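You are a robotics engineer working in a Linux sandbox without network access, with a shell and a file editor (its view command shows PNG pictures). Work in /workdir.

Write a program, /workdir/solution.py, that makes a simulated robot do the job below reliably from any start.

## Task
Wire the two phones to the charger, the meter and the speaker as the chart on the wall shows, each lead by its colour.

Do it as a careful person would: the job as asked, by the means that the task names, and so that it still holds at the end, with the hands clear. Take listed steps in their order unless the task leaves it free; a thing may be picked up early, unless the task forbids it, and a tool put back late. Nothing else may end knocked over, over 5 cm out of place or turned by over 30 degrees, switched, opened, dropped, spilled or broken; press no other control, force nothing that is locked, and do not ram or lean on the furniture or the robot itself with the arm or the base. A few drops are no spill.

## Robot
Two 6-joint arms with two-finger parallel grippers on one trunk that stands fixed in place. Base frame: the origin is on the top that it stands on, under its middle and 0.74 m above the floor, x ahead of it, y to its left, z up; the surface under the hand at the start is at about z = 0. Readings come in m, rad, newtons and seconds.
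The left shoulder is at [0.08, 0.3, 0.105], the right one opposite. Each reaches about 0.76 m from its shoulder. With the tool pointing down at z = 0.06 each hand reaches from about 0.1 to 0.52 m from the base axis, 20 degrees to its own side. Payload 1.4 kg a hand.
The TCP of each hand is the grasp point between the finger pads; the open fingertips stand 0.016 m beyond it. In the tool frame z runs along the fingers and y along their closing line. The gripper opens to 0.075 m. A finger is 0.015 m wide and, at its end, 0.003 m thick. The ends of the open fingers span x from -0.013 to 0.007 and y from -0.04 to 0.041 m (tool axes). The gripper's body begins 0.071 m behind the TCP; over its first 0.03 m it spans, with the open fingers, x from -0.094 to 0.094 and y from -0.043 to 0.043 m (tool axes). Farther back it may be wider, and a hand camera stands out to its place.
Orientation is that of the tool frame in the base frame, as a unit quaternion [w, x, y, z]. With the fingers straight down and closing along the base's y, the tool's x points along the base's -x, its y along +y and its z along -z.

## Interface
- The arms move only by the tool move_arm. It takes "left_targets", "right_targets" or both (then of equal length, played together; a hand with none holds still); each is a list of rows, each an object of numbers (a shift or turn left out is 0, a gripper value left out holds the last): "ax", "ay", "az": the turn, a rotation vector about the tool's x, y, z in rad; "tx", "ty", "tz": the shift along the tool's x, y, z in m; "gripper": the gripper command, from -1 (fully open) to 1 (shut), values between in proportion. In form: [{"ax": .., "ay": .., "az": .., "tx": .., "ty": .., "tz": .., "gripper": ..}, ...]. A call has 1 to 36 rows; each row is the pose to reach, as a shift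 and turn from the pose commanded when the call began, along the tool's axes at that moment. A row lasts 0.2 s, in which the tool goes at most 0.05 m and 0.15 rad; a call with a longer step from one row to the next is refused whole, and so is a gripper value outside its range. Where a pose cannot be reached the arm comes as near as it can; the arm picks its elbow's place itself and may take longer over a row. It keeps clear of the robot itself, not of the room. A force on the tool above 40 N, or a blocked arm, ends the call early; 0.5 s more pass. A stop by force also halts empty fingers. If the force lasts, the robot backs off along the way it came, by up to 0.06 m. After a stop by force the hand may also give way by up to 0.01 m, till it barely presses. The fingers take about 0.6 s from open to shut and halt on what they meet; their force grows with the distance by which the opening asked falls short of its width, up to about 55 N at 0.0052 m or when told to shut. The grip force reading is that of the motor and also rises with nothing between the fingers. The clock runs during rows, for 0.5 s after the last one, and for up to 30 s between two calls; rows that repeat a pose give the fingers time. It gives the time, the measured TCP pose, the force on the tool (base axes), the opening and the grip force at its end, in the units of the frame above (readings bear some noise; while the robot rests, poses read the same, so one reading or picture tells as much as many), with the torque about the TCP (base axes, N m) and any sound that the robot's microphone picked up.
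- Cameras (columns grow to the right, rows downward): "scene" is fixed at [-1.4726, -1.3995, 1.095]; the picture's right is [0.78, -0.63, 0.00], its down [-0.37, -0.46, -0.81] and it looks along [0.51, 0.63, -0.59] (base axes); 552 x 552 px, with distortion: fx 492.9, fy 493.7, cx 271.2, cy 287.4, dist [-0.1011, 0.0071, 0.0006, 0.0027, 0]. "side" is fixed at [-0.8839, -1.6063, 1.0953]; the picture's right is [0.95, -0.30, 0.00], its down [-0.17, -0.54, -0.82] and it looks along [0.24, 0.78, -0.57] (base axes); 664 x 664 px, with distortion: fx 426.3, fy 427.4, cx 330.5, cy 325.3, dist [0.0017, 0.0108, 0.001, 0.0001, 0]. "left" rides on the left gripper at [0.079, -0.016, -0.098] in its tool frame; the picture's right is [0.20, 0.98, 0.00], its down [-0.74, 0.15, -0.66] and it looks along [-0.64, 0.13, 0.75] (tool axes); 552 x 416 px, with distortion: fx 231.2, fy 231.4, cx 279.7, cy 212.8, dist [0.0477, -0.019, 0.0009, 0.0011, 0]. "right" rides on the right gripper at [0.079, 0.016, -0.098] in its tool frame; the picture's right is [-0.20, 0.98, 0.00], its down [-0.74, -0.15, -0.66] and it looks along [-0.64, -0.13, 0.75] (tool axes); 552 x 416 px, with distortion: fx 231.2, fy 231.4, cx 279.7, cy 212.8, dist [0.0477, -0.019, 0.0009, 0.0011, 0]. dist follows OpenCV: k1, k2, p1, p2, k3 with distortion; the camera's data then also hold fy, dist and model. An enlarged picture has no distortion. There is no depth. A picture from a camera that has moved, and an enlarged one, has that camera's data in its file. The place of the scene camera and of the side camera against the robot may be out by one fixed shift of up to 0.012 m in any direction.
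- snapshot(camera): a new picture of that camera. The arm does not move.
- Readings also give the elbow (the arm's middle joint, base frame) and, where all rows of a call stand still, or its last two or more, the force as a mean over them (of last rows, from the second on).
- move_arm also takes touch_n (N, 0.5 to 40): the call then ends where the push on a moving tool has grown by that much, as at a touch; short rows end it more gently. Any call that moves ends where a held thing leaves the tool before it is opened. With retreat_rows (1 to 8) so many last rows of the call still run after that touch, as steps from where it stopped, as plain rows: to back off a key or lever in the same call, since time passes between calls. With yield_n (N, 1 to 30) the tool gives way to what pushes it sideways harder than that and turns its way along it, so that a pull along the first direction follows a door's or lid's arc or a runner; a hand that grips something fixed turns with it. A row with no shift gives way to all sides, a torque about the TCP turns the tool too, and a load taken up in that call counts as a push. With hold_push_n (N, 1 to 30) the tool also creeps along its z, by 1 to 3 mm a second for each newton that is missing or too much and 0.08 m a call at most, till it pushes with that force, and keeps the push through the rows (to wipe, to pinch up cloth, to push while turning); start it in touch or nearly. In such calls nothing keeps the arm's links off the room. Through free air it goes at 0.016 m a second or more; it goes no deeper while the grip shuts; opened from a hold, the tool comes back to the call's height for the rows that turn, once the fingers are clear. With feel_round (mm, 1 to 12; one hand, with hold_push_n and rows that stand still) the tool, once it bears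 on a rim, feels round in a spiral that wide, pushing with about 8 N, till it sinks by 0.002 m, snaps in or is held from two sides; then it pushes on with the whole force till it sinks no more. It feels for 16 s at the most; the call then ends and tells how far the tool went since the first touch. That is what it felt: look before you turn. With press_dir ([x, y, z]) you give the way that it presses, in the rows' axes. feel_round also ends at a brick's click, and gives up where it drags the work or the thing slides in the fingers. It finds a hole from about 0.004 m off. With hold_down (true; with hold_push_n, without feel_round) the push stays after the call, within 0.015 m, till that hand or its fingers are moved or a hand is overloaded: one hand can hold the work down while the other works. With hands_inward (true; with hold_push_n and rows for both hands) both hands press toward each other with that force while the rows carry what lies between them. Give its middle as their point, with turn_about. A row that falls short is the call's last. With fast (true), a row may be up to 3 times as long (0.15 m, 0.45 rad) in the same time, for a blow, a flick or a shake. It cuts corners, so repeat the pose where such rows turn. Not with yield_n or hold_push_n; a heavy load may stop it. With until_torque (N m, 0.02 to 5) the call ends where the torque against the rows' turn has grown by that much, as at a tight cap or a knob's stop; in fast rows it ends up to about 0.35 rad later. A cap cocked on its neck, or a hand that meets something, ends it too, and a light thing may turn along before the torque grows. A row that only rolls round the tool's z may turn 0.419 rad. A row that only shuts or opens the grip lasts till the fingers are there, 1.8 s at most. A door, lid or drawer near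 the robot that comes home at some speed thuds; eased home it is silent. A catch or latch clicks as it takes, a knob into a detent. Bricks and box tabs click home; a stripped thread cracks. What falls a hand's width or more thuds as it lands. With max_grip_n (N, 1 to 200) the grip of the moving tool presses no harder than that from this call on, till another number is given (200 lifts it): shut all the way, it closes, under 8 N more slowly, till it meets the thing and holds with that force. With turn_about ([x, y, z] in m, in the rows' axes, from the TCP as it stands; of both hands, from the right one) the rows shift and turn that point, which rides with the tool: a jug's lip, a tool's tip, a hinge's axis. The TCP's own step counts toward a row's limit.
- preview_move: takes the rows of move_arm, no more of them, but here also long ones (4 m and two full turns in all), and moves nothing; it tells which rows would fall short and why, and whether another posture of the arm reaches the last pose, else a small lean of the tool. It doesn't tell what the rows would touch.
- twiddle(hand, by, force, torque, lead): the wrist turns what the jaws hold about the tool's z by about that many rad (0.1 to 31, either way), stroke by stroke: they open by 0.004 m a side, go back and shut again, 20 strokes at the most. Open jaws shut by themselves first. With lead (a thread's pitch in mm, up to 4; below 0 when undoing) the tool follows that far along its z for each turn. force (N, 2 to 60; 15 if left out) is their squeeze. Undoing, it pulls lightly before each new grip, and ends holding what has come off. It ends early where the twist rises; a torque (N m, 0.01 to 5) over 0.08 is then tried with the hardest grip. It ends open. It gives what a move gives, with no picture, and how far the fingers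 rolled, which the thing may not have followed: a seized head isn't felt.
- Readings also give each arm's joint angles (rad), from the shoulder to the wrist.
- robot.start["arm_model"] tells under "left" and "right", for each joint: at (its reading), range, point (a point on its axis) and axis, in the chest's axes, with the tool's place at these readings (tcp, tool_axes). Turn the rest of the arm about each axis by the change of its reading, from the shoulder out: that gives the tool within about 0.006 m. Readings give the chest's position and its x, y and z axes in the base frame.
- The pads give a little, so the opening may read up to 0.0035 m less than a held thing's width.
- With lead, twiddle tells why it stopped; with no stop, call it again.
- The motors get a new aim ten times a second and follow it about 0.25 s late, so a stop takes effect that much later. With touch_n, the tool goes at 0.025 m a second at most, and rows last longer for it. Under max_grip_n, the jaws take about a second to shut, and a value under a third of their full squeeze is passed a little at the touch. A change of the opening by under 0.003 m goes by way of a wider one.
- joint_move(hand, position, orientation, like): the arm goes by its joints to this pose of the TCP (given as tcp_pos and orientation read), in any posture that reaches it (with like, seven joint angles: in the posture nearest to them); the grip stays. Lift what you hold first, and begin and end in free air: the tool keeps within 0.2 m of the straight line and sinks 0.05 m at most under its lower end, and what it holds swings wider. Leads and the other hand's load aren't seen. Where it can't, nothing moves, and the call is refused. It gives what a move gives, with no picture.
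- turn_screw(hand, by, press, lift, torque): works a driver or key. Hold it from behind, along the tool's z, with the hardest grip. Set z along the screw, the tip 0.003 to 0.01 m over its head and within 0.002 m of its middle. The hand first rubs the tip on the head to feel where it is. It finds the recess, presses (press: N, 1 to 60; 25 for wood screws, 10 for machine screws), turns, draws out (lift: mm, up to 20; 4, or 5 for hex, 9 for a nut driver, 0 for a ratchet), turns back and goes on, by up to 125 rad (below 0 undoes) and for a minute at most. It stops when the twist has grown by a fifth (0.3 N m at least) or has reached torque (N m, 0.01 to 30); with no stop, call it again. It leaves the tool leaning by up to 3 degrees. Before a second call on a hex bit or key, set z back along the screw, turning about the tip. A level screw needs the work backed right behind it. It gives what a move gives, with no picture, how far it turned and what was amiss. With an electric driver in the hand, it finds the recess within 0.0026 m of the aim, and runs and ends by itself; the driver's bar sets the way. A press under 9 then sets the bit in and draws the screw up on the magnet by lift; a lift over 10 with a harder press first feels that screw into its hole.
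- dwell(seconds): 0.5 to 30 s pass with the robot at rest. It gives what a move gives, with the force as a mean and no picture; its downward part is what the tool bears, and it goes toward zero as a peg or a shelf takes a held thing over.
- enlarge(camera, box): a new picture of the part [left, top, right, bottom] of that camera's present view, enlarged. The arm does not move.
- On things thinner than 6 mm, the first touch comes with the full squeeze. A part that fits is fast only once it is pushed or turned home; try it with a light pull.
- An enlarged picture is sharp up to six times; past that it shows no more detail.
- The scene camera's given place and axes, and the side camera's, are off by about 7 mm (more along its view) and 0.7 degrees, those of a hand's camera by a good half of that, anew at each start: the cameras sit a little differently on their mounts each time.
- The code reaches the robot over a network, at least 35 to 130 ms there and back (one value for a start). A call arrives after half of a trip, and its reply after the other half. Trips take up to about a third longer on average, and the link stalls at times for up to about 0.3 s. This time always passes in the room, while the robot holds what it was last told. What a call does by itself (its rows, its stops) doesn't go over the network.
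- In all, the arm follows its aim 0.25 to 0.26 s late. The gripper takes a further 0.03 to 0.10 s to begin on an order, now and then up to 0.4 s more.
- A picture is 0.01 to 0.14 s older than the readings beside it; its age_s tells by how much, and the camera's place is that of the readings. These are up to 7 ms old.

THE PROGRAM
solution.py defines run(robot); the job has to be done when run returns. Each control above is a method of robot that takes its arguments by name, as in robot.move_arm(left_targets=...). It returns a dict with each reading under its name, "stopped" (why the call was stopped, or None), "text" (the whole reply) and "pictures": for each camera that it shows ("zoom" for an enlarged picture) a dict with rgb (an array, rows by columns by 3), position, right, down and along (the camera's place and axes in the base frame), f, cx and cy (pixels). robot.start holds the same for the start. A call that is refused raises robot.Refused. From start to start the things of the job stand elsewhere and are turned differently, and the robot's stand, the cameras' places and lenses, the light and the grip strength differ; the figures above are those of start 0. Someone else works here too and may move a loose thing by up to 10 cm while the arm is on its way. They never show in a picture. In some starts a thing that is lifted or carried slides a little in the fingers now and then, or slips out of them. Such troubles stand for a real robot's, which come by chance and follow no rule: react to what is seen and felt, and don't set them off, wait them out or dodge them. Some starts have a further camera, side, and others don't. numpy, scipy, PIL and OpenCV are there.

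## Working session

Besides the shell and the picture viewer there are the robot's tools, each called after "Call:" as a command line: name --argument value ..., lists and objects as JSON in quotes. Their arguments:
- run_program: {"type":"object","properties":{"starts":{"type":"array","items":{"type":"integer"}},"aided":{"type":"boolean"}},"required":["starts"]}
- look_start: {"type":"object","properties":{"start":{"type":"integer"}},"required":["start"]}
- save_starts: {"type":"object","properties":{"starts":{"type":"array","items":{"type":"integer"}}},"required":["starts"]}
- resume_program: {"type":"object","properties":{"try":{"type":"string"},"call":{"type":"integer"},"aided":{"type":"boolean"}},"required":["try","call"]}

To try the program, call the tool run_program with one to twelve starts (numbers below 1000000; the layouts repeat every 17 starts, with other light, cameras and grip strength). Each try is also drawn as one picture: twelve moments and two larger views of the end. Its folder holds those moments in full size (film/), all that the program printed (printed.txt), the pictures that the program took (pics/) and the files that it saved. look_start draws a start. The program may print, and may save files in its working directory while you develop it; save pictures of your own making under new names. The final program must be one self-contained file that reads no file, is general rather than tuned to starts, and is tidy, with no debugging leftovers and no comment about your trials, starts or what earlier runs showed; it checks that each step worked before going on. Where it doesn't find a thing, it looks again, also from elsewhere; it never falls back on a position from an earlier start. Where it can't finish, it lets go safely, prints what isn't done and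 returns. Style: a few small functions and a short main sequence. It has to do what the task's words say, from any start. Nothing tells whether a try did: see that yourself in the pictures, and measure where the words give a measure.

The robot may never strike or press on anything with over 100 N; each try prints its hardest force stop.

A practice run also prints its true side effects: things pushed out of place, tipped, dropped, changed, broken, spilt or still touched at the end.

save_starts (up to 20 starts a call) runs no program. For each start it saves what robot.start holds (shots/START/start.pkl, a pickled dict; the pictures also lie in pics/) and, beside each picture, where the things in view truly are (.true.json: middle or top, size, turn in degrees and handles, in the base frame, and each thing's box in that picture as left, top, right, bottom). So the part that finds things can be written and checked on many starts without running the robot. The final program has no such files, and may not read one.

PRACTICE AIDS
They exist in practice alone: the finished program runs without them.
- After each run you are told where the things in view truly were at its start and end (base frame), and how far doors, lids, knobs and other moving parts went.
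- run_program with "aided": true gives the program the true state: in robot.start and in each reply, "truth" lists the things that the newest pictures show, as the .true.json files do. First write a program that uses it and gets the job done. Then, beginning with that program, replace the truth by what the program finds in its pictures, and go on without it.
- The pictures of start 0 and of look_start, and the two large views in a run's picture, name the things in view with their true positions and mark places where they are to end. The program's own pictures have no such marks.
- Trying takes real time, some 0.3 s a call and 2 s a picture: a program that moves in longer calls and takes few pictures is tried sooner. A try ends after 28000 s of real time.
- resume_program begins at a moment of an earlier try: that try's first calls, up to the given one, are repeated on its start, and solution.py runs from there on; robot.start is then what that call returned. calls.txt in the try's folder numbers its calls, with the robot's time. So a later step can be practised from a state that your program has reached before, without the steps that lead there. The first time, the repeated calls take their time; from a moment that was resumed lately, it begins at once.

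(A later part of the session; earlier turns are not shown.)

```bash
cd /workdir; cat dev/d_hand.py dev/e_find.py
```

```text
# ---------------------------------------------------------------- a hand and its camera

FULL_WIDTH = 75 * MM
FINGERTIP = np.array([7, 1.1, 16]) * MM  # the corner nearest the camera, from the finger's inner face
# cuts through a finger: z, least and most x, least and most y from its inner face
FINGER = [grid((xa, xb), (ya, yb), [z]) * MM for z, xa, xb, ya, yb in (
    (16, -6, 7, 0, 2.3), (-11.5, -31, 7.6, .5, 7), (-38, -52, 8, 2, 17.5), (-70, -60, 10, 3, 32))]
PALM = grid((-20, 30), (-45, 45), (-66, -90)) * MM
GRIPPER_BODY = np.vstack([grid(np.linspace(-100, x, 12), np.linspace(-43, 43, 7), [z]) * MM
                          for x, z in ((10, -51), (100, -90))])
JOINT_SLACK = .025  # a turn that takes up a joint's friction and play
ELBOW_STRAIGHT = .3  # an arm is hard to steer near this angle
WHOLE_VIEW = [20, 30, 540, 416]
TRAVEL_HEIGHT = .095
ROW_KEYS, LONGEST_ROW = ('tx', 'ty', 'tz', 'ax', 'ay', 'az'), (.046, .138, .16)


def camera_pose(shot):
    return frame(shot['position'], Rotation.from_matrix(np.c_[shot['right'], shot['down'], shot['along']]).as_matrix())


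def aloft(pose):
    return shift(z=max(TRAVEL_HEIGHT - pose[2, 3], 0)) @ pose


class Hand:
    """One arm. Its readings are off, so a Kalman filter learns their errors from pictures of the shelf.

    The errors are six joint offsets, six joint sags, the tool's mounting and the shelf's place.
    """

    def __init__(self, robot, side):
        self.robot, self.side, self.reply = robot, side, robot.start
        self.outward = 1 if side == 'left' else -1
        model, joints = robot.start['arm_model'][side], [0, 1, 3, 4, 5, 6]
        chest = np.array(robot.start['chest position'])
        self.zero, self.limits = np.array(model['at'])[joints], np.array(model['range'])[joints]
        self.limits[2, 0] = ELBOW_STRAIGHT + .2
        self.points, self.axes = np.array(model['point'])[joints] + chest, unit(np.array(model['axis'])[joints])
        self.tip = frame(model['tcp'] + chest, Rotation.from_matrix(np.transpose(model['tool_axes'])).as_matrix())
        self.lens = robot.start['pictures'][side]
        self.eye = inv(self.reading()) @ camera_pose(self.lens)
        self.gains = balance(self.lens['rgb'], None)
        self.errors = np.r_[np.zeros(18), .44, .1, 0]
        self.doubt = np.diag(np.r_[.05, [.03] * 5, [.1] * 6, [.004] * 3, [.01] * 3, .04, .09, .002] ** 2)
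        self.learnt_at, self.shut, self.heard = np.eye(4), False, set()

    def read(self, name):
        return np.array(self.reply[f'{self.side}_{name}'])

    def listen(self, reply):
        """Note if a plug has snapped in or popped out; hands the reply on."""
        self.heard |= {sound for sound in ('snap', 'pop') if sound in (reply.get('heard') or '')}
        return reply

    def reading(self):
        return frame(self.read('tcp_pos'), Rotation.from_quat(np.roll(self.read('orientation'), -1)).as_matrix())

    def forward(self, joints):
        """The tool's pose at these joint angles, and its Jacobian."""
        pose, axes, points = np.eye(4), [], []
        for axis, point, angle in zip(self.axes, self.points, joints - self.zero):
            axes.append(pose[:3, :3] @ axis)
            points.append(carry(pose, point))
            turn = rot(axis * angle)
            pose = pose @ frame(point - turn @ point, turn)
        pose = pose @ self.tip
        return pose, np.hstack([np.cross(axes, pose[:3, 3] - points), axes]).T

    def true_pose(self, joints, errors=None):
        errors = self.errors if errors is None else errors
        pose, rates = self.forward(joints)
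        load = rates[2] + np.cross(rates[3:].T, -.1 * pose[:3, 2])[:, 2]
        return frame(-errors[18:]) @ self.forward(joints + errors[:6] + errors[6:12] * load)[0] @ nudge(errors[12:18])

    def solve(self, target, model, joints):
        """The joint angles at which the model gives the target pose, or None."""
        for _ in range(40):
            pose = model(joints)
            miss = (gap(pose, target).reshape(2, 3) @ pose[:3, :3].T).ravel()
            if norm(miss) < 5e-5:
                return joints
            rates = self.forward(joints)[1]
            step = np.linalg.solve(rates.T @ rates + 1e-5 * np.eye(6), rates.T @ miss)
            joints = joints + step * min(1, .4 / np.abs(step).max())
            joints[2] = max(joints[2], ELBOW_STRAIGHT)
        return None

    def reach(self, target, joints):
        """The joint angles near these that truly bring the tool to the target."""
        joints = self.solve(target, self.true_pose, joints)
        if joints is None:
            raise Trouble('a place is out of reach')
        return joints

    def joints(self):
        rough = self.read('joint angles')[[0, 1, 3, 4, 5, 6]]
        exact = self.solve(self.reading(), lambda joints: self.forward(joints)[0], rough)
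        return rough if exact is None else exact

    def pose(self):
        return self.true_pose(self.joints())

    def leeway(self, *targets):
        """How far the joints stay from their limits at these poses, in radians.

        Negative if a pose is out of reach, or brings the gripper close to the shoulder or the trunk.
        """
        least = 1.
        for target in targets:
            gripper = carry(target, [[0, 0, 0], [0, 0, -.13], self.eye[:3, 3]]) + self.errors[18:]
            shoulder = np.clip(gripper, [*self.points[0, :2], 0], [*self.points[0, :2], .18])
            cramped = gripper[0, 0] < .17 or norm(gripper[:, :2], axis=1).min() < .095
            cramped |= norm(gripper - shoulder, axis=1).min() < .13
            joints = None if cramped else self.solve(target, self.true_pose, self.zero)
            if joints is None:
                return -1.
            least = min(least, *(joints - self.limits[:, 0]), *(self.limits[:, 1] - joints))
        return least

    def unsureness(self):
        """The pose's rates of change with the errors, and its covariance, in the tool's axes."""
        joints = self.joints()
        pose = self.true_pose(joints)
        rates = np.transpose([gap(pose, self.true_pose(joints, self.errors + step)) / MM for step in np.eye(21) * MM])
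        return rates, rates @ self.doubt @ rates.T + spread(1.2, .25)

    def learn(self, measured, covariance):
        """Update the errors from a measured pose of the tool, unless it is much like the last one."""
        if norm(gap(self.learnt_at, measured) * [1, 1, 1, .1, .1, .1]) < 15 * MM:
            return
        before = self.errors
        for _ in range(2):
            rates, expected = self.unsureness()
            gain = self.doubt @ rates.T @ inv(expected + 4 * covariance)
            self.errors = before + gain @ (gap(self.pose(), measured) + rates @ (self.errors - before))
        self.doubt, self.learnt_at = self.doubt - gain @ rates @ self.doubt, measured

    def play(self, path, grip=None, **options):
        """Move as the joints do along a path that begins where they are, while the fingers go to an opening."""
        poses = [self.forward(path[0])[0]]
        for a, b in zip(path, path[1:]):
            way = norm(gap(poses[-1], self.forward(b)[0]).reshape(2, 3), axis=1)
            count = 1 + int(max(np.r_[way, np.abs(b - a).max()] / LONGEST_ROW))
            poses += [self.forward(joints)[0] for joints in np.linspace(a, b, count + 1)[1:]]
        for i in range(0, len(poses) - 1, 36):
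            rows = [dict(zip(ROW_KEYS, gap(poses[i], pose).tolist())) for pose in poses[i + 1:i + 37]]
            if grip is not None:
                rows[0]['gripper'], self.shut = float(1 - 2 * grip / FULL_WIDTH), not grip
            self.reply = self.listen(self.robot.move_arm(**{f'{self.side}_targets': rows}, **options))
            if self.reply['stopped']:
                raise Trouble(self.reply['stopped'])

    def open(self, width):
        self.play([self.joints()] * 3, grip=width)

    def close(self, force):
        self.play([self.joints()] * 3, grip=0, max_grip_n=force)

    def holds(self):
        return self.shut and self.read('width') > 4 * MM

    def go(self, *targets, stride=35 * MM, grip=None):
        """Move through these poses on straight lines, turning about the vertical the way that the wrist can."""
        path, here = [self.joints()], self.pose()
        for target in targets:
            yaws = np.array([heading(here), heading(target)])
            a, b = (level((0, 0, 0), -yaw) @ frame(axes=pose[:3, :3]) for yaw, pose in zip(yaws, (here, target)))
            way, lean = target[:3, 3] - here[:3, 3], gap(a, b)
            count = int(max(norm(way) / stride, (norm(lean) + np.ptp(yaws)) / (3.7 * stride))) + 1
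            for t in np.arange(1, count + 1) / count:
                waypoint = level(here[:3, 3] + t * way, yaws @ [1 - t, t]) @ a @ nudge(t * lean)
                joints = self.solve(waypoint, self.true_pose, path[-1])
                path += [] if joints is None else [joints]
            here = target
        path.append(self.reach(here, path[-1]))
        self.play([path[0], *np.clip(path[1:], *(self.limits + [.02, -.02]).T)], grip)

    def travel(self, *targets, **options):
        """Go up, over to the first pose, down to it and on through the others."""
        high = [aloft(pose) for pose in (self.pose(), targets[0]) if pose[2, 3] < TRAVEL_HEIGHT - .01]
        self.go(*high, *targets, **options)

    def park(self):
        self.travel(tool(np.array([.27, .42 * self.outward, .17]) - self.errors[18:], 0, 25 * DEG))

    def glide(self, step, run_up):
        """Move by a small step, but arrive along run_up, so that every joint's friction acts as last time."""
        joints, pose = self.joints(), self.pose() @ nudge(step)
        end, start = self.reach(pose, joints), self.reach(frame(-run_up) @ pose, joints)
        way = np.copysign(np.maximum(np.abs(end - start), JOINT_SLACK), end - start)
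        self.play([joints, *(end - t * way for t in (1, 1, .7, .45, .25, .1, 0, 0))])

    def look(self, point=None, size=None):
        """A picture of the whole view, or one enlarged to show so many metres round a point."""
        pose, box = self.pose(), WHOLE_VIEW
        if point is not None:
            x, y, z = carry(inv(pose @ self.eye), point)
            half = np.clip(self.lens['f'] * size / z / 2, 46, 260) * np.array([1, .755])
            centre = np.array([self.lens['cx'], self.lens['cy']]) + self.lens['f'] * np.array([x, y]) / z
            centre = np.clip(centre, half, [552, 416] - half)
            box = np.rint(np.r_[centre - half, centre + half]).astype(int).tolist()
        shot = self.listen(self.robot.enlarge(camera=self.side, box=box))['pictures']['zoom']
        self.gains = balance(shot['rgb'], self.gains)
        return self.hide_fingers(Picture(shot, pose @ self.eye, self.gains))

    def hide_fingers(self, picture, sides=(-1, 1)):
        pose = picture.pose @ inv(self.eye)
        picture.free[:] = 1
        picture.cover(carry(pose, PALM), MM)
        for side in sides:
            for cuts in zip(FINGER, FINGER[1:]):
                picture.cover(carry(pose, (np.vstack(cuts) + [0, self.read('width') / 2, 0]) * [1, side, 1]), .7 * MM)
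        return picture

    def calibrate_eye(self):
        """Place the camera by where it sees the open fingertips, dark against the wall."""
        picture = self.look(carry(self.pose(), FINGERTIP * [1, 0, 1]), .12)
        bright, view, lhs, rhs = picture.hsv[..., 2], inv(self.eye), [], []
        dark = (bright < (np.percentile(bright, 3) + np.median(bright)) / 2).astype(np.uint8)
        for side in (-1, 1):
            point = carry(view, (FINGERTIP + [0, self.read('width') / 2, 0]) * [1, side, 1])
            (x, y), r = picture.project(point).astype(int), int(16 * MM * picture.f / point[2])
            left, top = max(x - r, 0), max(y - r, 0)
            labels = cv2.connectedComponents(dark[top:y + 2 * r, left:x + r])[1]
            if not labels[-1].any():
                raise Trouble('a fingertip is not to be seen')
            rows, columns = np.nonzero(labels == np.bincount(labels[-1][labels[-1] > 0]).argmax())
            end = rows <= rows.min() + .6 * MM * picture.f / point[2]
            seen = np.array([columns[end].mean() + left, rows.min() + top - .5])
            across = np.c_[np.eye(2), (picture.centre - seen) / picture.f]
            lhs.append(across @ view[:3, :3])
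            rhs.append(across @ point)
        correction = frame(np.linalg.lstsq(np.vstack(lhs), np.concatenate(rhs), rcond=None)[0])
        if norm(correction[:3, 3]) > 20 * MM:
            raise Trouble('the fingertips are not where they should be')
        self.eye = correction @ self.eye


# ---------------------------------------------------------------- finding things

LEAD_COLOURS = ('black', 'blue', 'orange', 'purple', 'red')
# maps with a point for each millimetre
TABLE = np.dstack(np.broadcast_arrays(np.c_[-450:-5], np.r_[-420:520], 4)) * MM
WALL = np.dstack(np.broadcast_arrays(200, np.r_[300:-350:-1], np.c_[80:350])) * MM
# size is the body's width and height as it lies; a stretch of cable counts as a thin plug with the real one ahead
Plug = namedtuple('Plug', 'colour kind size pose ahead', defaults=[np.eye(4)])


class TopView(Picture):
    """A picture redrawn as a map of the table, as if under even light.

    An enlarged picture is sharp enough to tell hard shadows from black things, so these are lit up too.
    """

    def __init__(self, picture):
        pixels, self.pose = picture.pixels(TABLE), picture.pose
        self.free = np.float32(peek(picture.free, pixels) > .99)
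        rgb = np.where(self.free[..., None], peek(picture.rgb, pixels), TABLE_COLOUR)
        self.hsv = cv2.cvtColor(rgb, cv2.COLOR_RGB2HSV)
        if picture.f > 500:
            self.hsv[..., 2] = np.maximum(self.hsv[..., 2], TABLE_COLOUR[1] * self.shows('green'))
        light = cv2.medianBlur(np.uint8(np.clip(self.hsv[..., 2] * 255, 1, 255)), 51)
        self.hsv[..., 2] *= TABLE_COLOUR[1] * 255 / light

    @staticmethod
    def pixels(points):
        return (points - TABLE[0, 0])[..., 1::-1] / MM

    def shows(self, tint):
        return likeness(self.hsv, TINT[tint]) * self.free

    def search(self, marks, seeds, least):
        """The level poses at these seeds where the marks match best, each well away from the better ones."""
        turns = np.array([level((0, 0, 0), yaw) for yaw in np.arange(-180, 180, 10) * DEG])
        poses, found = np.tile(turns, (len(seeds), 1, 1)), []
        poses[:, :3, 3] = np.repeat(seeds, len(turns), 0)
        scores = self.match(marks, poses, .5) if len(seeds) else np.zeros(1)
        while scores.max() > least and len(found) < 5:
            best = poses[scores.argmax()]
            found.append(best @ frame(-MIDDLE))
            near = np.abs(carry(inv(best), poses[:, :3, 3]))
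            scores[(near[:, 0] < 24 * MM) & (near[:, 1] < 10 * MM)] = 0
        return found


def in_axes(covariance, pose):
    """A covariance given in a pose's axes, in those of its parent frame."""
    turn = np.kron(np.eye(2), pose[:3, :3])
    turn[:3, 3:] = np.cross(np.eye(3), pose[:3, 3]) @ pose[:3, :3]
    return turn @ covariance @ turn.T


def guess_shelf(picture, covariance):
    """The shelf's rough pose, by its colours."""
    mean, wide, marks = np.zeros(6), covariance, shelf_spots()
    for blur, count in zip(np.geomspace(6, 1, 10), [6000] + [800] * 9):
        steps = RNG.multivariate_normal(mean, wide, count)
        poses = np.array([nudge(step) for step in steps])
        score = 150 * picture.match(marks, poses, blur * picture.f / 250) - .3 * dot(steps @ inv(covariance), steps)
        best = steps[np.argsort(-score)[:60]]
        wide = .75 * (best - mean).T @ (best - mean) / len(best) + .15 * wide
        mean = best.mean(0)
    return nudge(mean)


def see_shelf(hand, picture):
    """Fit the shelf, learn the arm's errors from it and correct the picture's pose; tells if it worked."""
    pose = hand.pose()
    covariance = in_axes(hand.unsureness()[1], pose)
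    lost, fits = np.trace(hand.doubt[18:, 18:]) > 9e-3, []
    for attempt in range(3):
        start = guess_shelf(picture, covariance) if attempt or lost else None
        fits.append(fit(SHELF, [picture], np.eye(4), 4 * covariance, (8, 5, 3, 2, 1), start))
        shelf, unsure, share = max(fits, key=lambda found: found[2])
        say('  shelf', attempt, round(share, 2), len(SHELF.outline(picture, shelf)[0]), fmt(gap(pose, inv(shelf) @ pose)))  #D
        if share > (.55 if attempt < 2 or lost else .42) and len(SHELF.outline(picture, shelf)[0]) > 40:
            picture.pose = inv(shelf) @ picture.pose
            hand.learn(inv(shelf) @ pose, in_axes(unsure, inv(pose) @ shelf))
            return True
    show('noshelf', picture, (SHELF, np.eye(4)))  #D
    return False


def chart_colours(picture):
    """The colours of the chart's lines from left to right, where all ten run side by side; or None."""
    rgb = peek(picture.rgb * picture.free[..., None], picture.pixels(WALL))
    hsv = cv2.cvtColor(rgb, cv2.COLOR_RGB2HSV)
    paper = cv2.morphologyEx(rgb.min(2), cv2.MORPH_CLOSE, np.ones((1, 17)))
    ink = (rgb.min(2) > 0) & (rgb.min(2) < .6 * paper)
    like = np.dstack([ink * .1] + [likeness(hsv * [1, 1, 0], TINT[colour]) for colour in LEAD_COLOURS[1:]])
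    votes = Counter()
    for marks, row in zip(ink, like):
        runs = np.split(row, np.flatnonzero(np.diff(marks, prepend=False)))[1::2]
        lines = tuple(LEAD_COLOURS[run.mean(0).argmax()] for run in runs if 1 < len(run) < 15)
        votes[lines] += sorted(lines) == sorted(2 * LEAD_COLOURS)
    lines, count = votes.most_common(1)[0]
    say('chart', lines, count)  #D
    return lines if count > 5 else None


def spot_plugs(view, colour, least):
    """The poses of what looks like a plug of this colour lying on the table, best first."""
    like = view.shows(colour)
    thick = (cv2.blur(like, (7, 7)) * (cv2.blur(like, (35, 35)) < .6))[::2, ::2]
    return view.search(plug_spots(colour), TABLE[::2, ::2][thick > max(.6, np.sort(thick, None)[-600])], least)


def spot_cable(view, colour, near, plug_pose):
    """Stretches of a plug's cable that lie near a pose and have bare table on both sides, nearest first."""
    along = np.linspace(-12, 12, 7)
    marks = np.vstack([spots(colour, 2, along, [0], [0]), spots('green', 1, along, (-10, -6.5, 6.5, 10), [0])])
    seeds = TABLE[(view.shows(colour) > .5) & (norm(TABLE - middle(near), axis=2) < 35 * MM)]
    parts = [part if part[:3, 0] @ near[:3, 0] > 0 else part @ level(2 * MIDDLE, np.pi)
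             for part in view.search(marks * [MM, MM, MM, 1, 1], seeds, .7)]
    parts.sort(key=lambda part: norm(middle(part) - middle(near)))
    return [Plug(colour, 'cable', (4, 4), shift(z=-2 * MM) @ part, inv(part) @ plug_pose) for part in parts]


def examine(picture, colour, sizes, near):
    """The plug that lies near a point, with whichever of these sizes (and their kinds) fits best; or None.

    Its cable may hold it rolled to a side or nose down.
    """
    guesses = [pose for pose in spot_plugs(TopView(picture), colour, .4) if norm(middle(pose) - near) < 25 * MM]
    best, least = None, .65
    for guess, (roll, pitch), size in product(guesses[:1], ((0, 0), (0, 22), (30, 5), (-30, 5)), sizes):
        doubt = .12 * bool(pitch)
        if least + doubt < 1:
            place = np.r_[middle(guess)[:2], (size[1] / 2 + pitch / 4 + abs(roll) / 20) * MM]
            prior = level(place, heading(guess)) @ frame(axes=rot([roll * DEG, pitch * DEG, 0])) @ frame(-MIDDLE)
            shape = plug_shape(size, colour)
            pose, _, share = fit(shape, [picture], prior, spread((4, 4, 2), (6, 6, 10), MIDDLE), (5, 3, 2, 1))
            say('  examine', colour, size, roll, pitch, fmt(pose), len(shape.outline(picture, pose)[0]), round(share, 2))  #D
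            if share - doubt > least and len(shape.outline(picture, pose)[0]) > 40:
                best, least = Plug(colour, sizes[size], size, pose), share - doubt
    show('examine', picture, *([(plug_shape(best.size, colour), best.pose)] if best else []))  #D
    return best


def covered(picture, plug):
    """Whether another lead lies across the plug."""
    top = grid(np.arange(-25, -6, .5), np.arange(-3, 3.5, .5), [plug.size[1] / 2]) * MM
    hsv = peek(picture.hsv, picture.pixels(carry(plug.pose, top)).reshape(38, -1, 2))
    say('  covered', {c: round(float(cv2.blur(likeness(hsv, TINT[c]), (5, 5)).max()), 2) for c in LEAD_COLOURS if c != plug.colour})  #D
    return any(cv2.blur(likeness(hsv, TINT[colour]), (5, 5)).max() > .7 for colour in {*LEAD_COLOURS} - {plug.colour})


def crowded(picture, plug):
    """Whether anything lies beside the plug, where the fingers would catch it."""
    half = plug.size[0] / 2
    picture.cover(carry(plug.pose, grid(*plug_box(plug.size).T)), 0)
    beside = grid(np.arange(-27, -5, .5), np.r_[-half - 7:-half - 1:.5, half + 1.5:half + 7.5:.5], [0]) * MM
    pixels = picture.pixels(carry(plug.pose, beside) * [1, 1, 0] + [0, 0, 2 * MM]).reshape(44, -1, 2)
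    other = (1 - likeness(peek(picture.hsv, pixels), TINT['green'])) * peek(picture.free, pixels)
    say('  crowded', round(float(cv2.blur(other, (4, 6)).max()), 2))  #D
    return cv2.blur(other, (4, 6)).max() > .7
```

```bash
cd /workdir; cat dev/f_handle.py
```

```text
# ---------------------------------------------------------------- the bench

SEARCH_PLACES = grid((-.11, -.24), np.linspace(-.33, .42, 7), [0])


class Bench:
    """Both hands, of which one works while the other is parked, and what is known of the table."""

    def __init__(self, robot):
        self.hands = [Hand(robot, 'right'), Hand(robot, 'left')]
        self.hand = None
        self.mishaps = (Trouble, robot.Refused, np.linalg.LinAlgError)
        self.seated = set()  # the sockets that have their plug
        self.tried = []  # the places where a grip is not to be counted on again
        self.maps = {colour: np.zeros(TABLE.shape[:2], np.float32) for colour in LEAD_COLOURS}

    def use(self, hand):
        if self.hand not in (None, hand):
            self.hand.park()
        self.hand = hand
        return hand

    def seated_boxes(self):
        return [carry(socket_pose(name), plug_box(PLUGS[SOCKETS[name][1]])) for name in self.seated]

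    def clutter(self, colours):
        """A map of where leads of these colours were last seen."""
        return np.max([self.maps[colour] * (colour in colours) for colour in self.maps], 0)

    def tries(self, plug):
        return sum(norm(place - middle(plug.pose)) < 10 * MM for place in self.tried)

    def locate(self, point=None, size=None, tip=None):
        """A picture whose pose is put right by the shelf in it, and whether that worked."""
        picture = self.hand.look(point, size)
        for box in self.seated_boxes():
            picture.cover(grid(*box.T), 2 * MM)
        if tip is not None:
            picture.cover(carry(self.hand.pose() @ tip, grid((-.05, 0), (-.008, .008), (-.006, .006))), MM)
        return picture, see_shelf(self.hand, picture)

    def look_over(self, place, height=.23):
        """A top view of the table round a place, or None if no hand can take it. It updates the leads' maps."""
        hands = sorted(self.hands, key=lambda hand: hand is not self.hand)
        for yaw, hand, tilt in product((0, 35, -35, 70, -70), hands, (12, 22, 0, -10)):
            pose = tool((0, 0, 0), yaw * DEG, tilt * DEG)
            sight = carry(pose, [-.36, 0, 1])
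            pose = frame([*place[:2], 0] + height * sight / sight[2]) @ pose @ frame(-hand.eye[:3, 3])
            if hand.leeway(pose) > .08:
                self.use(hand).travel(pose)
                picture = self.locate()[0]
                show('over', picture)  #D
                view = TopView(picture)
                sharp = (view.free > 0) & (norm(TABLE[..., :2] - place[:2], axis=2) < height)
                for colour, shown in self.maps.items():
                    shown[sharp] = view.shows(colour)[sharp]
                return view
        return None


def calibrate(bench, hand):
    """Learn where the hand's camera, the arm and the shelf truly are."""
    if bench.hand:
        hand.errors[18:], hand.doubt[18:, 18:] = bench.hand.errors[18:], np.eye(3) * .012 ** 2
    side, here = bench.use(hand).outward, hand.pose()[:3, 3]
    hand.go(tool(here + [-.04, -.03 * side, .1], 0, 40 * DEG), tool(here + [-.04, -.08 * side, .2], 0, 80 * DEG))
    hand.calibrate_eye()
    hand.go(tool(here + [-.08, -.2 * side, .06], 0, 35 * DEG))
    seen = bench.locate()[1]
    for x, y, z, yaw, tilt in ((-.1, .03, .12, 0, 30), (-.06, .15, .08, 15, 40), (-.13, .07, .08, -25, 45),
                               (-.15, .09, .14, 20, 20), (-.06, .03, .075, 0, 35)):
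        hand.go(tool((x, side * y - hand.errors[19], z if seen else z + .06), side * yaw * DEG, tilt * DEG))
        seen += bench.locate()[1]
    say(hand.side, 'eye', hand.eye[:3, 3] * 1000, 'shelf', hand.errors[18:] * 1000, seen)  #D
    if seen < 2:
        raise Trouble('the shelf is not to be seen')


def sizes_of(kinds):
    """The sizes of these kinds of plug as they lie, flat or on edge."""
    return {PLUGS[kind][:2][::way]: kind for kind in kinds for way in (1, -1)}


def close_up(bench, view, pose):
    """An enlarged picture of a plug in a view that has just been taken."""
    picture = bench.hand.look(middle(pose), .1)
    picture.pose = view.pose
    return picture


def find_plugs(bench, colour, kinds, start):
    """Search the table, from start outward, for a lead's loose plugs and for free cable behind them."""
    plugs, cables = [], []
    for looks, place in enumerate([start, *sorted(SEARCH_PLACES, key=lambda place: norm(place - start))]):
        view = bench.look_over(place)
        for rank, guess in enumerate(spot_plugs(view, colour, .55) if view else ()):
            if len(plugs) < len(kinds) and all(norm(middle(guess) - middle(plug.pose)) > 12 * MM for plug in plugs):
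                plug = examine(close_up(bench, view, guess), colour, sizes_of(kinds), middle(guess))
                plugs += [plug] if plug else []
                if plug or rank < len(spot_plugs(view, colour, .75)):
                    cables += spot_cable(view, colour, guess @ shift(-.08), guess)
        if len(plugs) == len(kinds) or plugs and looks >= 1 or cables and looks >= 3:
            break
    return plugs + cables


# ---------------------------------------------------------------- gripping a plug

TILT = 40 * DEG  # at this tilt the fingers' far edges stay clear of a device's face
TILTS = np.r_[TILT, np.radians((22, 5, -10, -22))]  # the last ones are for places close to a shoulder
MOST_LEAN = 14, 30  # the roll and pitch, in degrees, up to which the gripper follows a plug that leans
GRIP_ROOM, HANGING_HEIGHT = 10 * MM, .46
SHORTFALL = 1.2 * MM  # the arm stops about so far above its aim
OVER_CABLES = 3.5 * MM  # fingertips at this height pass over a cable that lies on the table
SPOTS = TABLE[::10, ::10].reshape(-1, 3)
Grasp = namedtuple('Grasp', 'hand tilt turn cramp')  # cramp is the room that it lacks


def grasp_pose(size, tilt=TILT, turn=0.):
    """The tool's pose in the frame of a level plug, with its fingertips just above the plug's underside."""
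    corner = np.array([-5.5, 0, .7 - size[1] / 2 - 13 * min(np.sin(tilt), 0)]) * MM
    return level(MIDDLE, turn) @ tool(corner, 0, tilt) @ frame(-FINGERTIP * [1, 0, 1])


def upright(pose, most_roll=0, most_pitch=0):
    """A plug's pose, levelled about its middle till it leans by no more than so many degrees."""
    yaw, pitch, roll = Rotation.from_matrix(pose[:3, :3]).as_euler('ZYX', degrees=True)
    angles = yaw, np.clip(pitch, -most_pitch / 15, most_pitch), np.clip(.7 * roll, -most_roll, most_roll)
    return frame(middle(pose), Rotation.from_euler('ZYX', angles, degrees=True).as_matrix()) @ frame(-MIDDLE)


def on_edge(plug):
    return plug.size[0] < plug.size[1]


def leans(plug):
    """Whether a flat plug stands on its edge, or is on its way there."""
    return on_edge(plug) or plug.size[0] > plug.size[1] and abs(plug.pose[2, 1]) > np.sin(25 * DEG)


def clearance(bench, pose, width):
    """How far the gripper, with the gap between its fingers, stays from what stands on and beside the shelf.

    That includes the seated plugs and the stretches of cable that stand out from them.
    """
    cuts = np.vstack([np.linspace(a, b, 7) for a, b in zip(FINGER, FINGER[1:])])
    parts = [grid(np.linspace(a[0], b[0], 9), np.linspace(-1, 1, 11) * (width / 2 + b[1]), a[2:]) for a, *_, b in cuts]
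    points = carry(pose, np.vstack([GRIPPER_BODY, *parts]))[:, None]
    tails = [carry(socket_pose(name), np.array([[-65, -1, -10], [-26, 1, 2]]) * MM) for name in bench.seated]
    beside = [[-.3, -1, -1], [1, SHELF_ENDS[0] * MM - .065, .025]]
    boxes = np.array([*SHELF.solids, *bench.seated_boxes(), *tails, beside])
    return np.maximum(boxes[:, 0] - points, points - boxes[:, 1]).max(2).min()


def possible_grasps(bench, plug):
    """The ways to grip a plug that are within reach."""
    for turn, tilt, hand in product((0, np.pi), TILTS[int(on_edge(plug)):], bench.hands):
        grip = grasp_pose(plug.size, tilt, turn)
        if hand.leeway(upright(plug.pose) @ grip, aloft(upright(plug.pose) @ grip)) > .05:
            room = clearance(bench, upright(plug.pose, *MOST_LEAN) @ grip, max(plug.size) * MM + GRIP_ROOM)
            yield Grasp(hand, tilt, turn, max(3 * MM - room, 0))


def look_close(bench, plug):
    """The pose to grip a plug in, as seen from just above it, and how much higher what lies beside it makes that."""
    picture = bench.hand.look(middle(plug.pose), .09)
    if plug.kind == 'cable':
        parts = spot_cable(TopView(picture), plug.colour, plug.pose, plug.pose @ plug.ahead)
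        say(' cable', [fmt(gap(plug.pose, part.pose)) for part in parts]); show('cable', picture, *[(plug_shape(plug.size, plug.colour), part.pose) for part in parts[:1]])  #D
        if not parts:
            raise Trouble(f'the {plug.colour} cable does not lie free')
        return shift(z=-3 * MM) @ parts[0].pose, 0
    seen = examine(picture, plug.colour, {plug.size: plug.kind}, middle(plug.pose))
    if not seen:
        raise Trouble(f'one {plug.colour} plug is no longer where it was')
    if covered(picture, seen) and bench.tries(plug) < 3:
        raise Trouble(f'another lead lies across one {plug.colour} plug')
    pose = upright(seen.pose, *MOST_LEAN)
    fingertips = carry(pose @ grasp_pose(plug.size), FINGERTIP * [1, 0, 1])[2]
    return shift(z=-SHORTFALL) @ pose, max(OVER_CABLES - fingertips, 0) * crowded(picture, seen)


def go_down(hand, grip):
    """Lower the open fingers to a grip, and once more if the arm stops a little short."""
    hand.go(shift(z=.02) @ grip)
    hand.go(grip, stride=7 * MM)
    short = hand.pose()[2, 3] - grip[2, 3]
    say(' short', round(short * 1000, 1))  #D
    if short > 10 * MM:
        raise Trouble('something is in the way of the fingers')
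    if short > 3 * SHORTFALL:
        hand.go(shift(z=SHORTFALL) @ grip)


def pick(bench, plug, grasp):
    """Grip a plug firmly, or a cable lightly. Tells if the grip is good enough to push the plug in."""
    hand = bench.use(grasp.hand)
    above = [shift(z=.06) @ upright(plug.pose) @ grasp_pose(plug.size, min(tilt * DEG, grasp.tilt), grasp.turn)
             for tilt in (15, 25, 40)]
    bench.tried.append(middle(plug.pose))
    hand.travel(max(above, key=lambda pose: hand.leeway(pose) > .05), grip=max(plug.size) * MM + GRIP_ROOM)
    pose, higher = look_close(bench, plug)
    grip = shift(z=higher) @ pose @ grasp_pose(plug.size, grasp.tilt, grasp.turn)
    go_down(hand, grip)
    say(' miss', fmt(gap(hand.pose(), grip)), 'higher', round(higher * 1000, 1))  #D
    if plug.kind == 'cable':
        hand.open(2 * MM)
        say(' width', hand.read('width') * 1000, plug.size, hand.read('gripper_force')); show('shut', hand.look(middle(plug.pose), .07))  #D
        return False
    hand.close(10)
    width = hand.read('width') / MM
    say(' width', width, plug.size, hand.read('gripper_force')); show('shut', hand.look(middle(plug.pose), .07))  #D
    if not plug.size[0] - 2.5 < width < max(plug.size) + 2.5:
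        raise Trouble(f'the fingers do not close on one {plug.colour} plug alone')
    hand.close(200)
    bench.tried.pop()
    return higher < MM and width < plug.size[0] + 1


def let_go(hand):
    hand.open(np.clip(hand.read('width') + 9 * MM, 18 * MM, FULL_WIDTH))
    hand.go(shift(z=.05) @ hand.pose() @ shift(z=-.015))


def free_hand(bench):
    """After a mishap, lower what the hand still holds to the table in front of the shelf, and let go."""
    hand = bench.hand
    x, y, z = hand.pose()[:3, 3]
    with suppress(*bench.mishaps):
        if hand.holds() and z > .035:
            hand.travel(tool((min(x, -.1), y, .025), heading(hand.pose()), 22 * DEG))
    with suppress(*bench.mishaps):
        let_go(hand)


def high_poses(hand, side, *places):
    """Poses in the air, with the held plug heading away from the shoulder, or to a side of that, and hardly up."""
    poses = []
    for place in places:
        x, y, _ = place + hand.errors[18:] - hand.points[0]
        options = (tool(place, np.arctan2(y, x) + aside * DEG, tilt * DEG) for aside, tilt in product(
            dict.fromkeys((45 * side, 30 * side, 0, 25, -25)), (*range(40, 105, 5), 30, 20)))
        poses += islice((pose for pose in options if hand.leeway(pose) > .1), 1)
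    if not poses:
        raise Trouble('a place is out of reach')
    return poses


def lift(hand, x, y):
    """Lift the held plug over a place, till its lead hangs clear of the table and of the other leads."""
    x, y = np.clip([x, y], [-.16, -.31], [-.03, .42])
    rise = high_poses(hand, 0, (x, y, .15), (x, y, .25), (x, y, .35), (-.11, y, HANGING_HEIGHT))
    hand.go(shift(z=.035) @ hand.pose(), *rise, stride=25 * MM)


def lay(hand, landing, side):
    """Set the lower plug of a hanging lead on a spot, and draw the lead away to one side.

    The upper plug heads to that side, so that the lower one falls the same way up.
    """
    top, = high_poses(hand, side, (*landing[:2], HANGING_HEIGHT))
    x, y, _ = carry(level(landing, heading(top)), [.04, 0, 0]) - [.012, side * .007, 0]
    hand.go(*high_poses(hand, side, (x, y, HANGING_HEIGHT)), stride=20 * MM)
    hand.robot.dwell(seconds=1)
    hand.go(*high_poses(hand, side, (x, y, .38), (x - .04, y + side * .09, .27), (x - .06, y + side * .11, .2)),
            stride=15 * MM)


def curled(pose, most):
    return abs(heading(pose)) > most * DEG


def put_down(bench, plug, grasp, costs, anchor):
    """Lay the held plug on the cheapest spot within reach; gives that spot. One on its edge is tipped over.

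    A held cable gets no farther from the lead's other end, at anchor, and is hardly turned.
    """
    hand, tip_over = grasp.hand, on_edge(plug) * RNG.choice((-1, 1)) * 40 * DEG
    grip = grasp_pose(plug.size, max(grasp.tilt, 0), grasp.turn)
    grip = frame(-MIDDLE, rot([tip_over, 0, 0])) @ inv(plug.ahead) @ grip
    yaws, best_yaw, tether = np.arange(-3, 4) * 40 * DEG, .05 * heading(plug.pose), 1
    if plug.kind == 'cable':
        best_yaw = np.clip(heading(plug.pose @ plug.ahead), -.7, .7)
        tether = max(norm(hand.pose()[:3, 3] - anchor) + .01, .2)
    for choice in np.argsort(costs[:, None] + .15 * np.abs(yaws - best_yaw), None)[:1500]:
        spot, yaw = SPOTS[choice // len(yaws)], yaws[choice % len(yaws)]
        pose = level([*spot[:2], (plug.size[1] / 2 + 1.5) * MM], yaw) @ grip
        if norm(pose[:3, 3] - anchor) < tether and hand.leeway(pose, aloft(pose)) > .08:
            say('PUT', spot * 1000, round(yaw / DEG), round(float(costs[choice // len(yaws)]), 3))  #D
            hand.travel(shift(z=.02) @ pose, stride=25 * MM)
            hand.go(pose, stride=8 * MM)
            let_go(hand)
            return spot
    raise Trouble(f'there is no room for one {plug.colour} plug')


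# ---------------------------------------------------------------- plugging in

STIFFNESS = np.array([80, 80, 80, 10, 10, 10])  # of the joints, in N m per radian
STAND_OFF, AIM_HIGH = 3 * MM, .6 * MM
HOME_FORCE = 13  # takes a plug the last millimetre after its snap


def see_held(hand, plug):
    """Measure the plug's pose in the fingers."""
    prior = hand.pose() @ inv(grasp_pose(plug.size)) @ shift(y=hand.outward * .5 * MM)
    picture, shape = hand.look(middle(prior), .045), plug_shape(plug.size, plug.colour)
    if plug.colour != 'black':
        hand.hide_fingers(picture, [-hand.outward])
    pose, _, share = fit(shape, [picture], prior, spread((3.5, .4, 2), (1, 3, .7), MIDDLE), (5, 3, 2, 1, 1))
    x, _, z, _, pitch, _ = gap(prior @ frame(MIDDLE), pose @ frame(MIDDLE))
    say(' held', fmt(gap(prior, pose)), round(share, 2)); show('held', picture, (shape, pose))  #D
    if share < .48 or abs(x) > 6 * MM or z < -4 * MM or abs(pitch) > 6 * DEG:
        raise Trouble(f'one {plug.colour} plug has shifted in the fingers')
    return inv(hand.pose()) @ pose


def see_tip(bench, tip, seat):
    """The pose of the held plug's tip in the frame of its socket."""
    picture, seen = bench.locate(seat[:3, 3], .22, tip)
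    if not seen:
        raise Trouble('a socket is not to be seen')
    return inv(seat) @ picture.pose @ inv(bench.hand.eye) @ tip


def aim(bench, tip, seat, goal):
    """Bring the tip to a pose in front of its socket; gives the pose that it came to."""
    pose = see_tip(bench, tip, seat)
    for allowed in np.array([.6, .7, .8, .9, 1.1]) * MM:
        bench.hand.glide(gap(pose @ inv(tip), goal @ inv(tip)), np.array([.02, 0, 0]))
        pose = see_tip(bench, tip, seat)
        say(' aim', fmt(gap(goal, pose)))  #D
        if np.abs(gap(goal, pose)[1:3]).max() < allowed:
            break
    return pose


def push(bench, tip, length, seat, pose):
    """Push the plug with growing force till it snaps in; if it does not, draw it back. Tells if it is home.

    The joints are soft, so each is turned on by as much as the force will bend it back.
    """
    hand = bench.hand
    start, sent = shift(-pose[0, 3]) @ hand.pose(), hand.joints()
    hand.heard.discard('snap')

    def press(depth, force):
        nonlocal sent
        before, joints = sent, hand.reach(shift(depth) @ start, sent)
        tcp, rates = hand.forward(joints)
        sent = joints + rates.T @ np.r_[force, 0, 0, np.cross(tcp[:3, :3] @ tip[:3, 3], [force, 0, 0])] / STIFFNESS
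        try:
            hand.play(np.linspace(before, sent, 5)[[0, 1, 2, 3, 4, 4]])
        except bench.mishaps:
            if not hand.holds() and 'snap' not in hand.heard:
                raise
            sent = hand.joints()

    def tip_now():
        place = (inv(seat) @ bench.locate(seat[:3, 3], .22, tip)[0].pose @ inv(hand.eye) @ tip)[:3, 3]
        say('  push', force, fmt(shift(*place)), hand.read('ft_force'), hand.heard)  #D
        return place

    depth = 0
    for force in (0, 2, 4.5, 7, 10, 13, 16, 20):
        press(np.clip(depth, 0, .014) + 2 * MM, force)
        depth, *aside = tip_now() - [0, 0, AIM_HIGH]
        if 'snap' in hand.heard:
            press(depth + 2 * MM, max(force, HOME_FORCE))
            press(depth, 0)
            return True
        if depth > length + 3 * MM or force > 4 and depth < 2 * MM and (np.abs(aside).max() > 2.2 * MM or force > 12):
            break
    for force in (0, -4, -8, -12):
        press(-10 * MM, force)
        if tip_now()[0] < -4 * MM:
            break
    press(-20 * MM, 0)
    return False


def plug_in(bench, plug, socket):
    """Measure the held plug against the plain front of the shelf, aim it and push it home."""
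    hand, seat, length = bench.hand, socket_pose(socket), PLUGS[plug.kind][2] * MM
    showing = shift(-.058, seat[1, 3], .02) @ grasp_pose(plug.size)
    hand.travel(showing, stride=25 * MM)
    for higher in (0, .6 * MM, 0):
        tip = see_held(hand, plug) @ shift(length)
        hand.go(seat @ shift(-.022) @ inv(tip), stride=15 * MM)
        if push(bench, tip, length, seat, aim(bench, tip, seat, shift(-STAND_OFF, 0, AIM_HIGH + higher))):
            bench.seated.add(socket)
            say('SEATED', socket)  #D
            return let_go(hand)
        hand.go(showing, stride=15 * MM)
    raise Trouble(f'the {plug.colour} plug does not go into {socket}')
```

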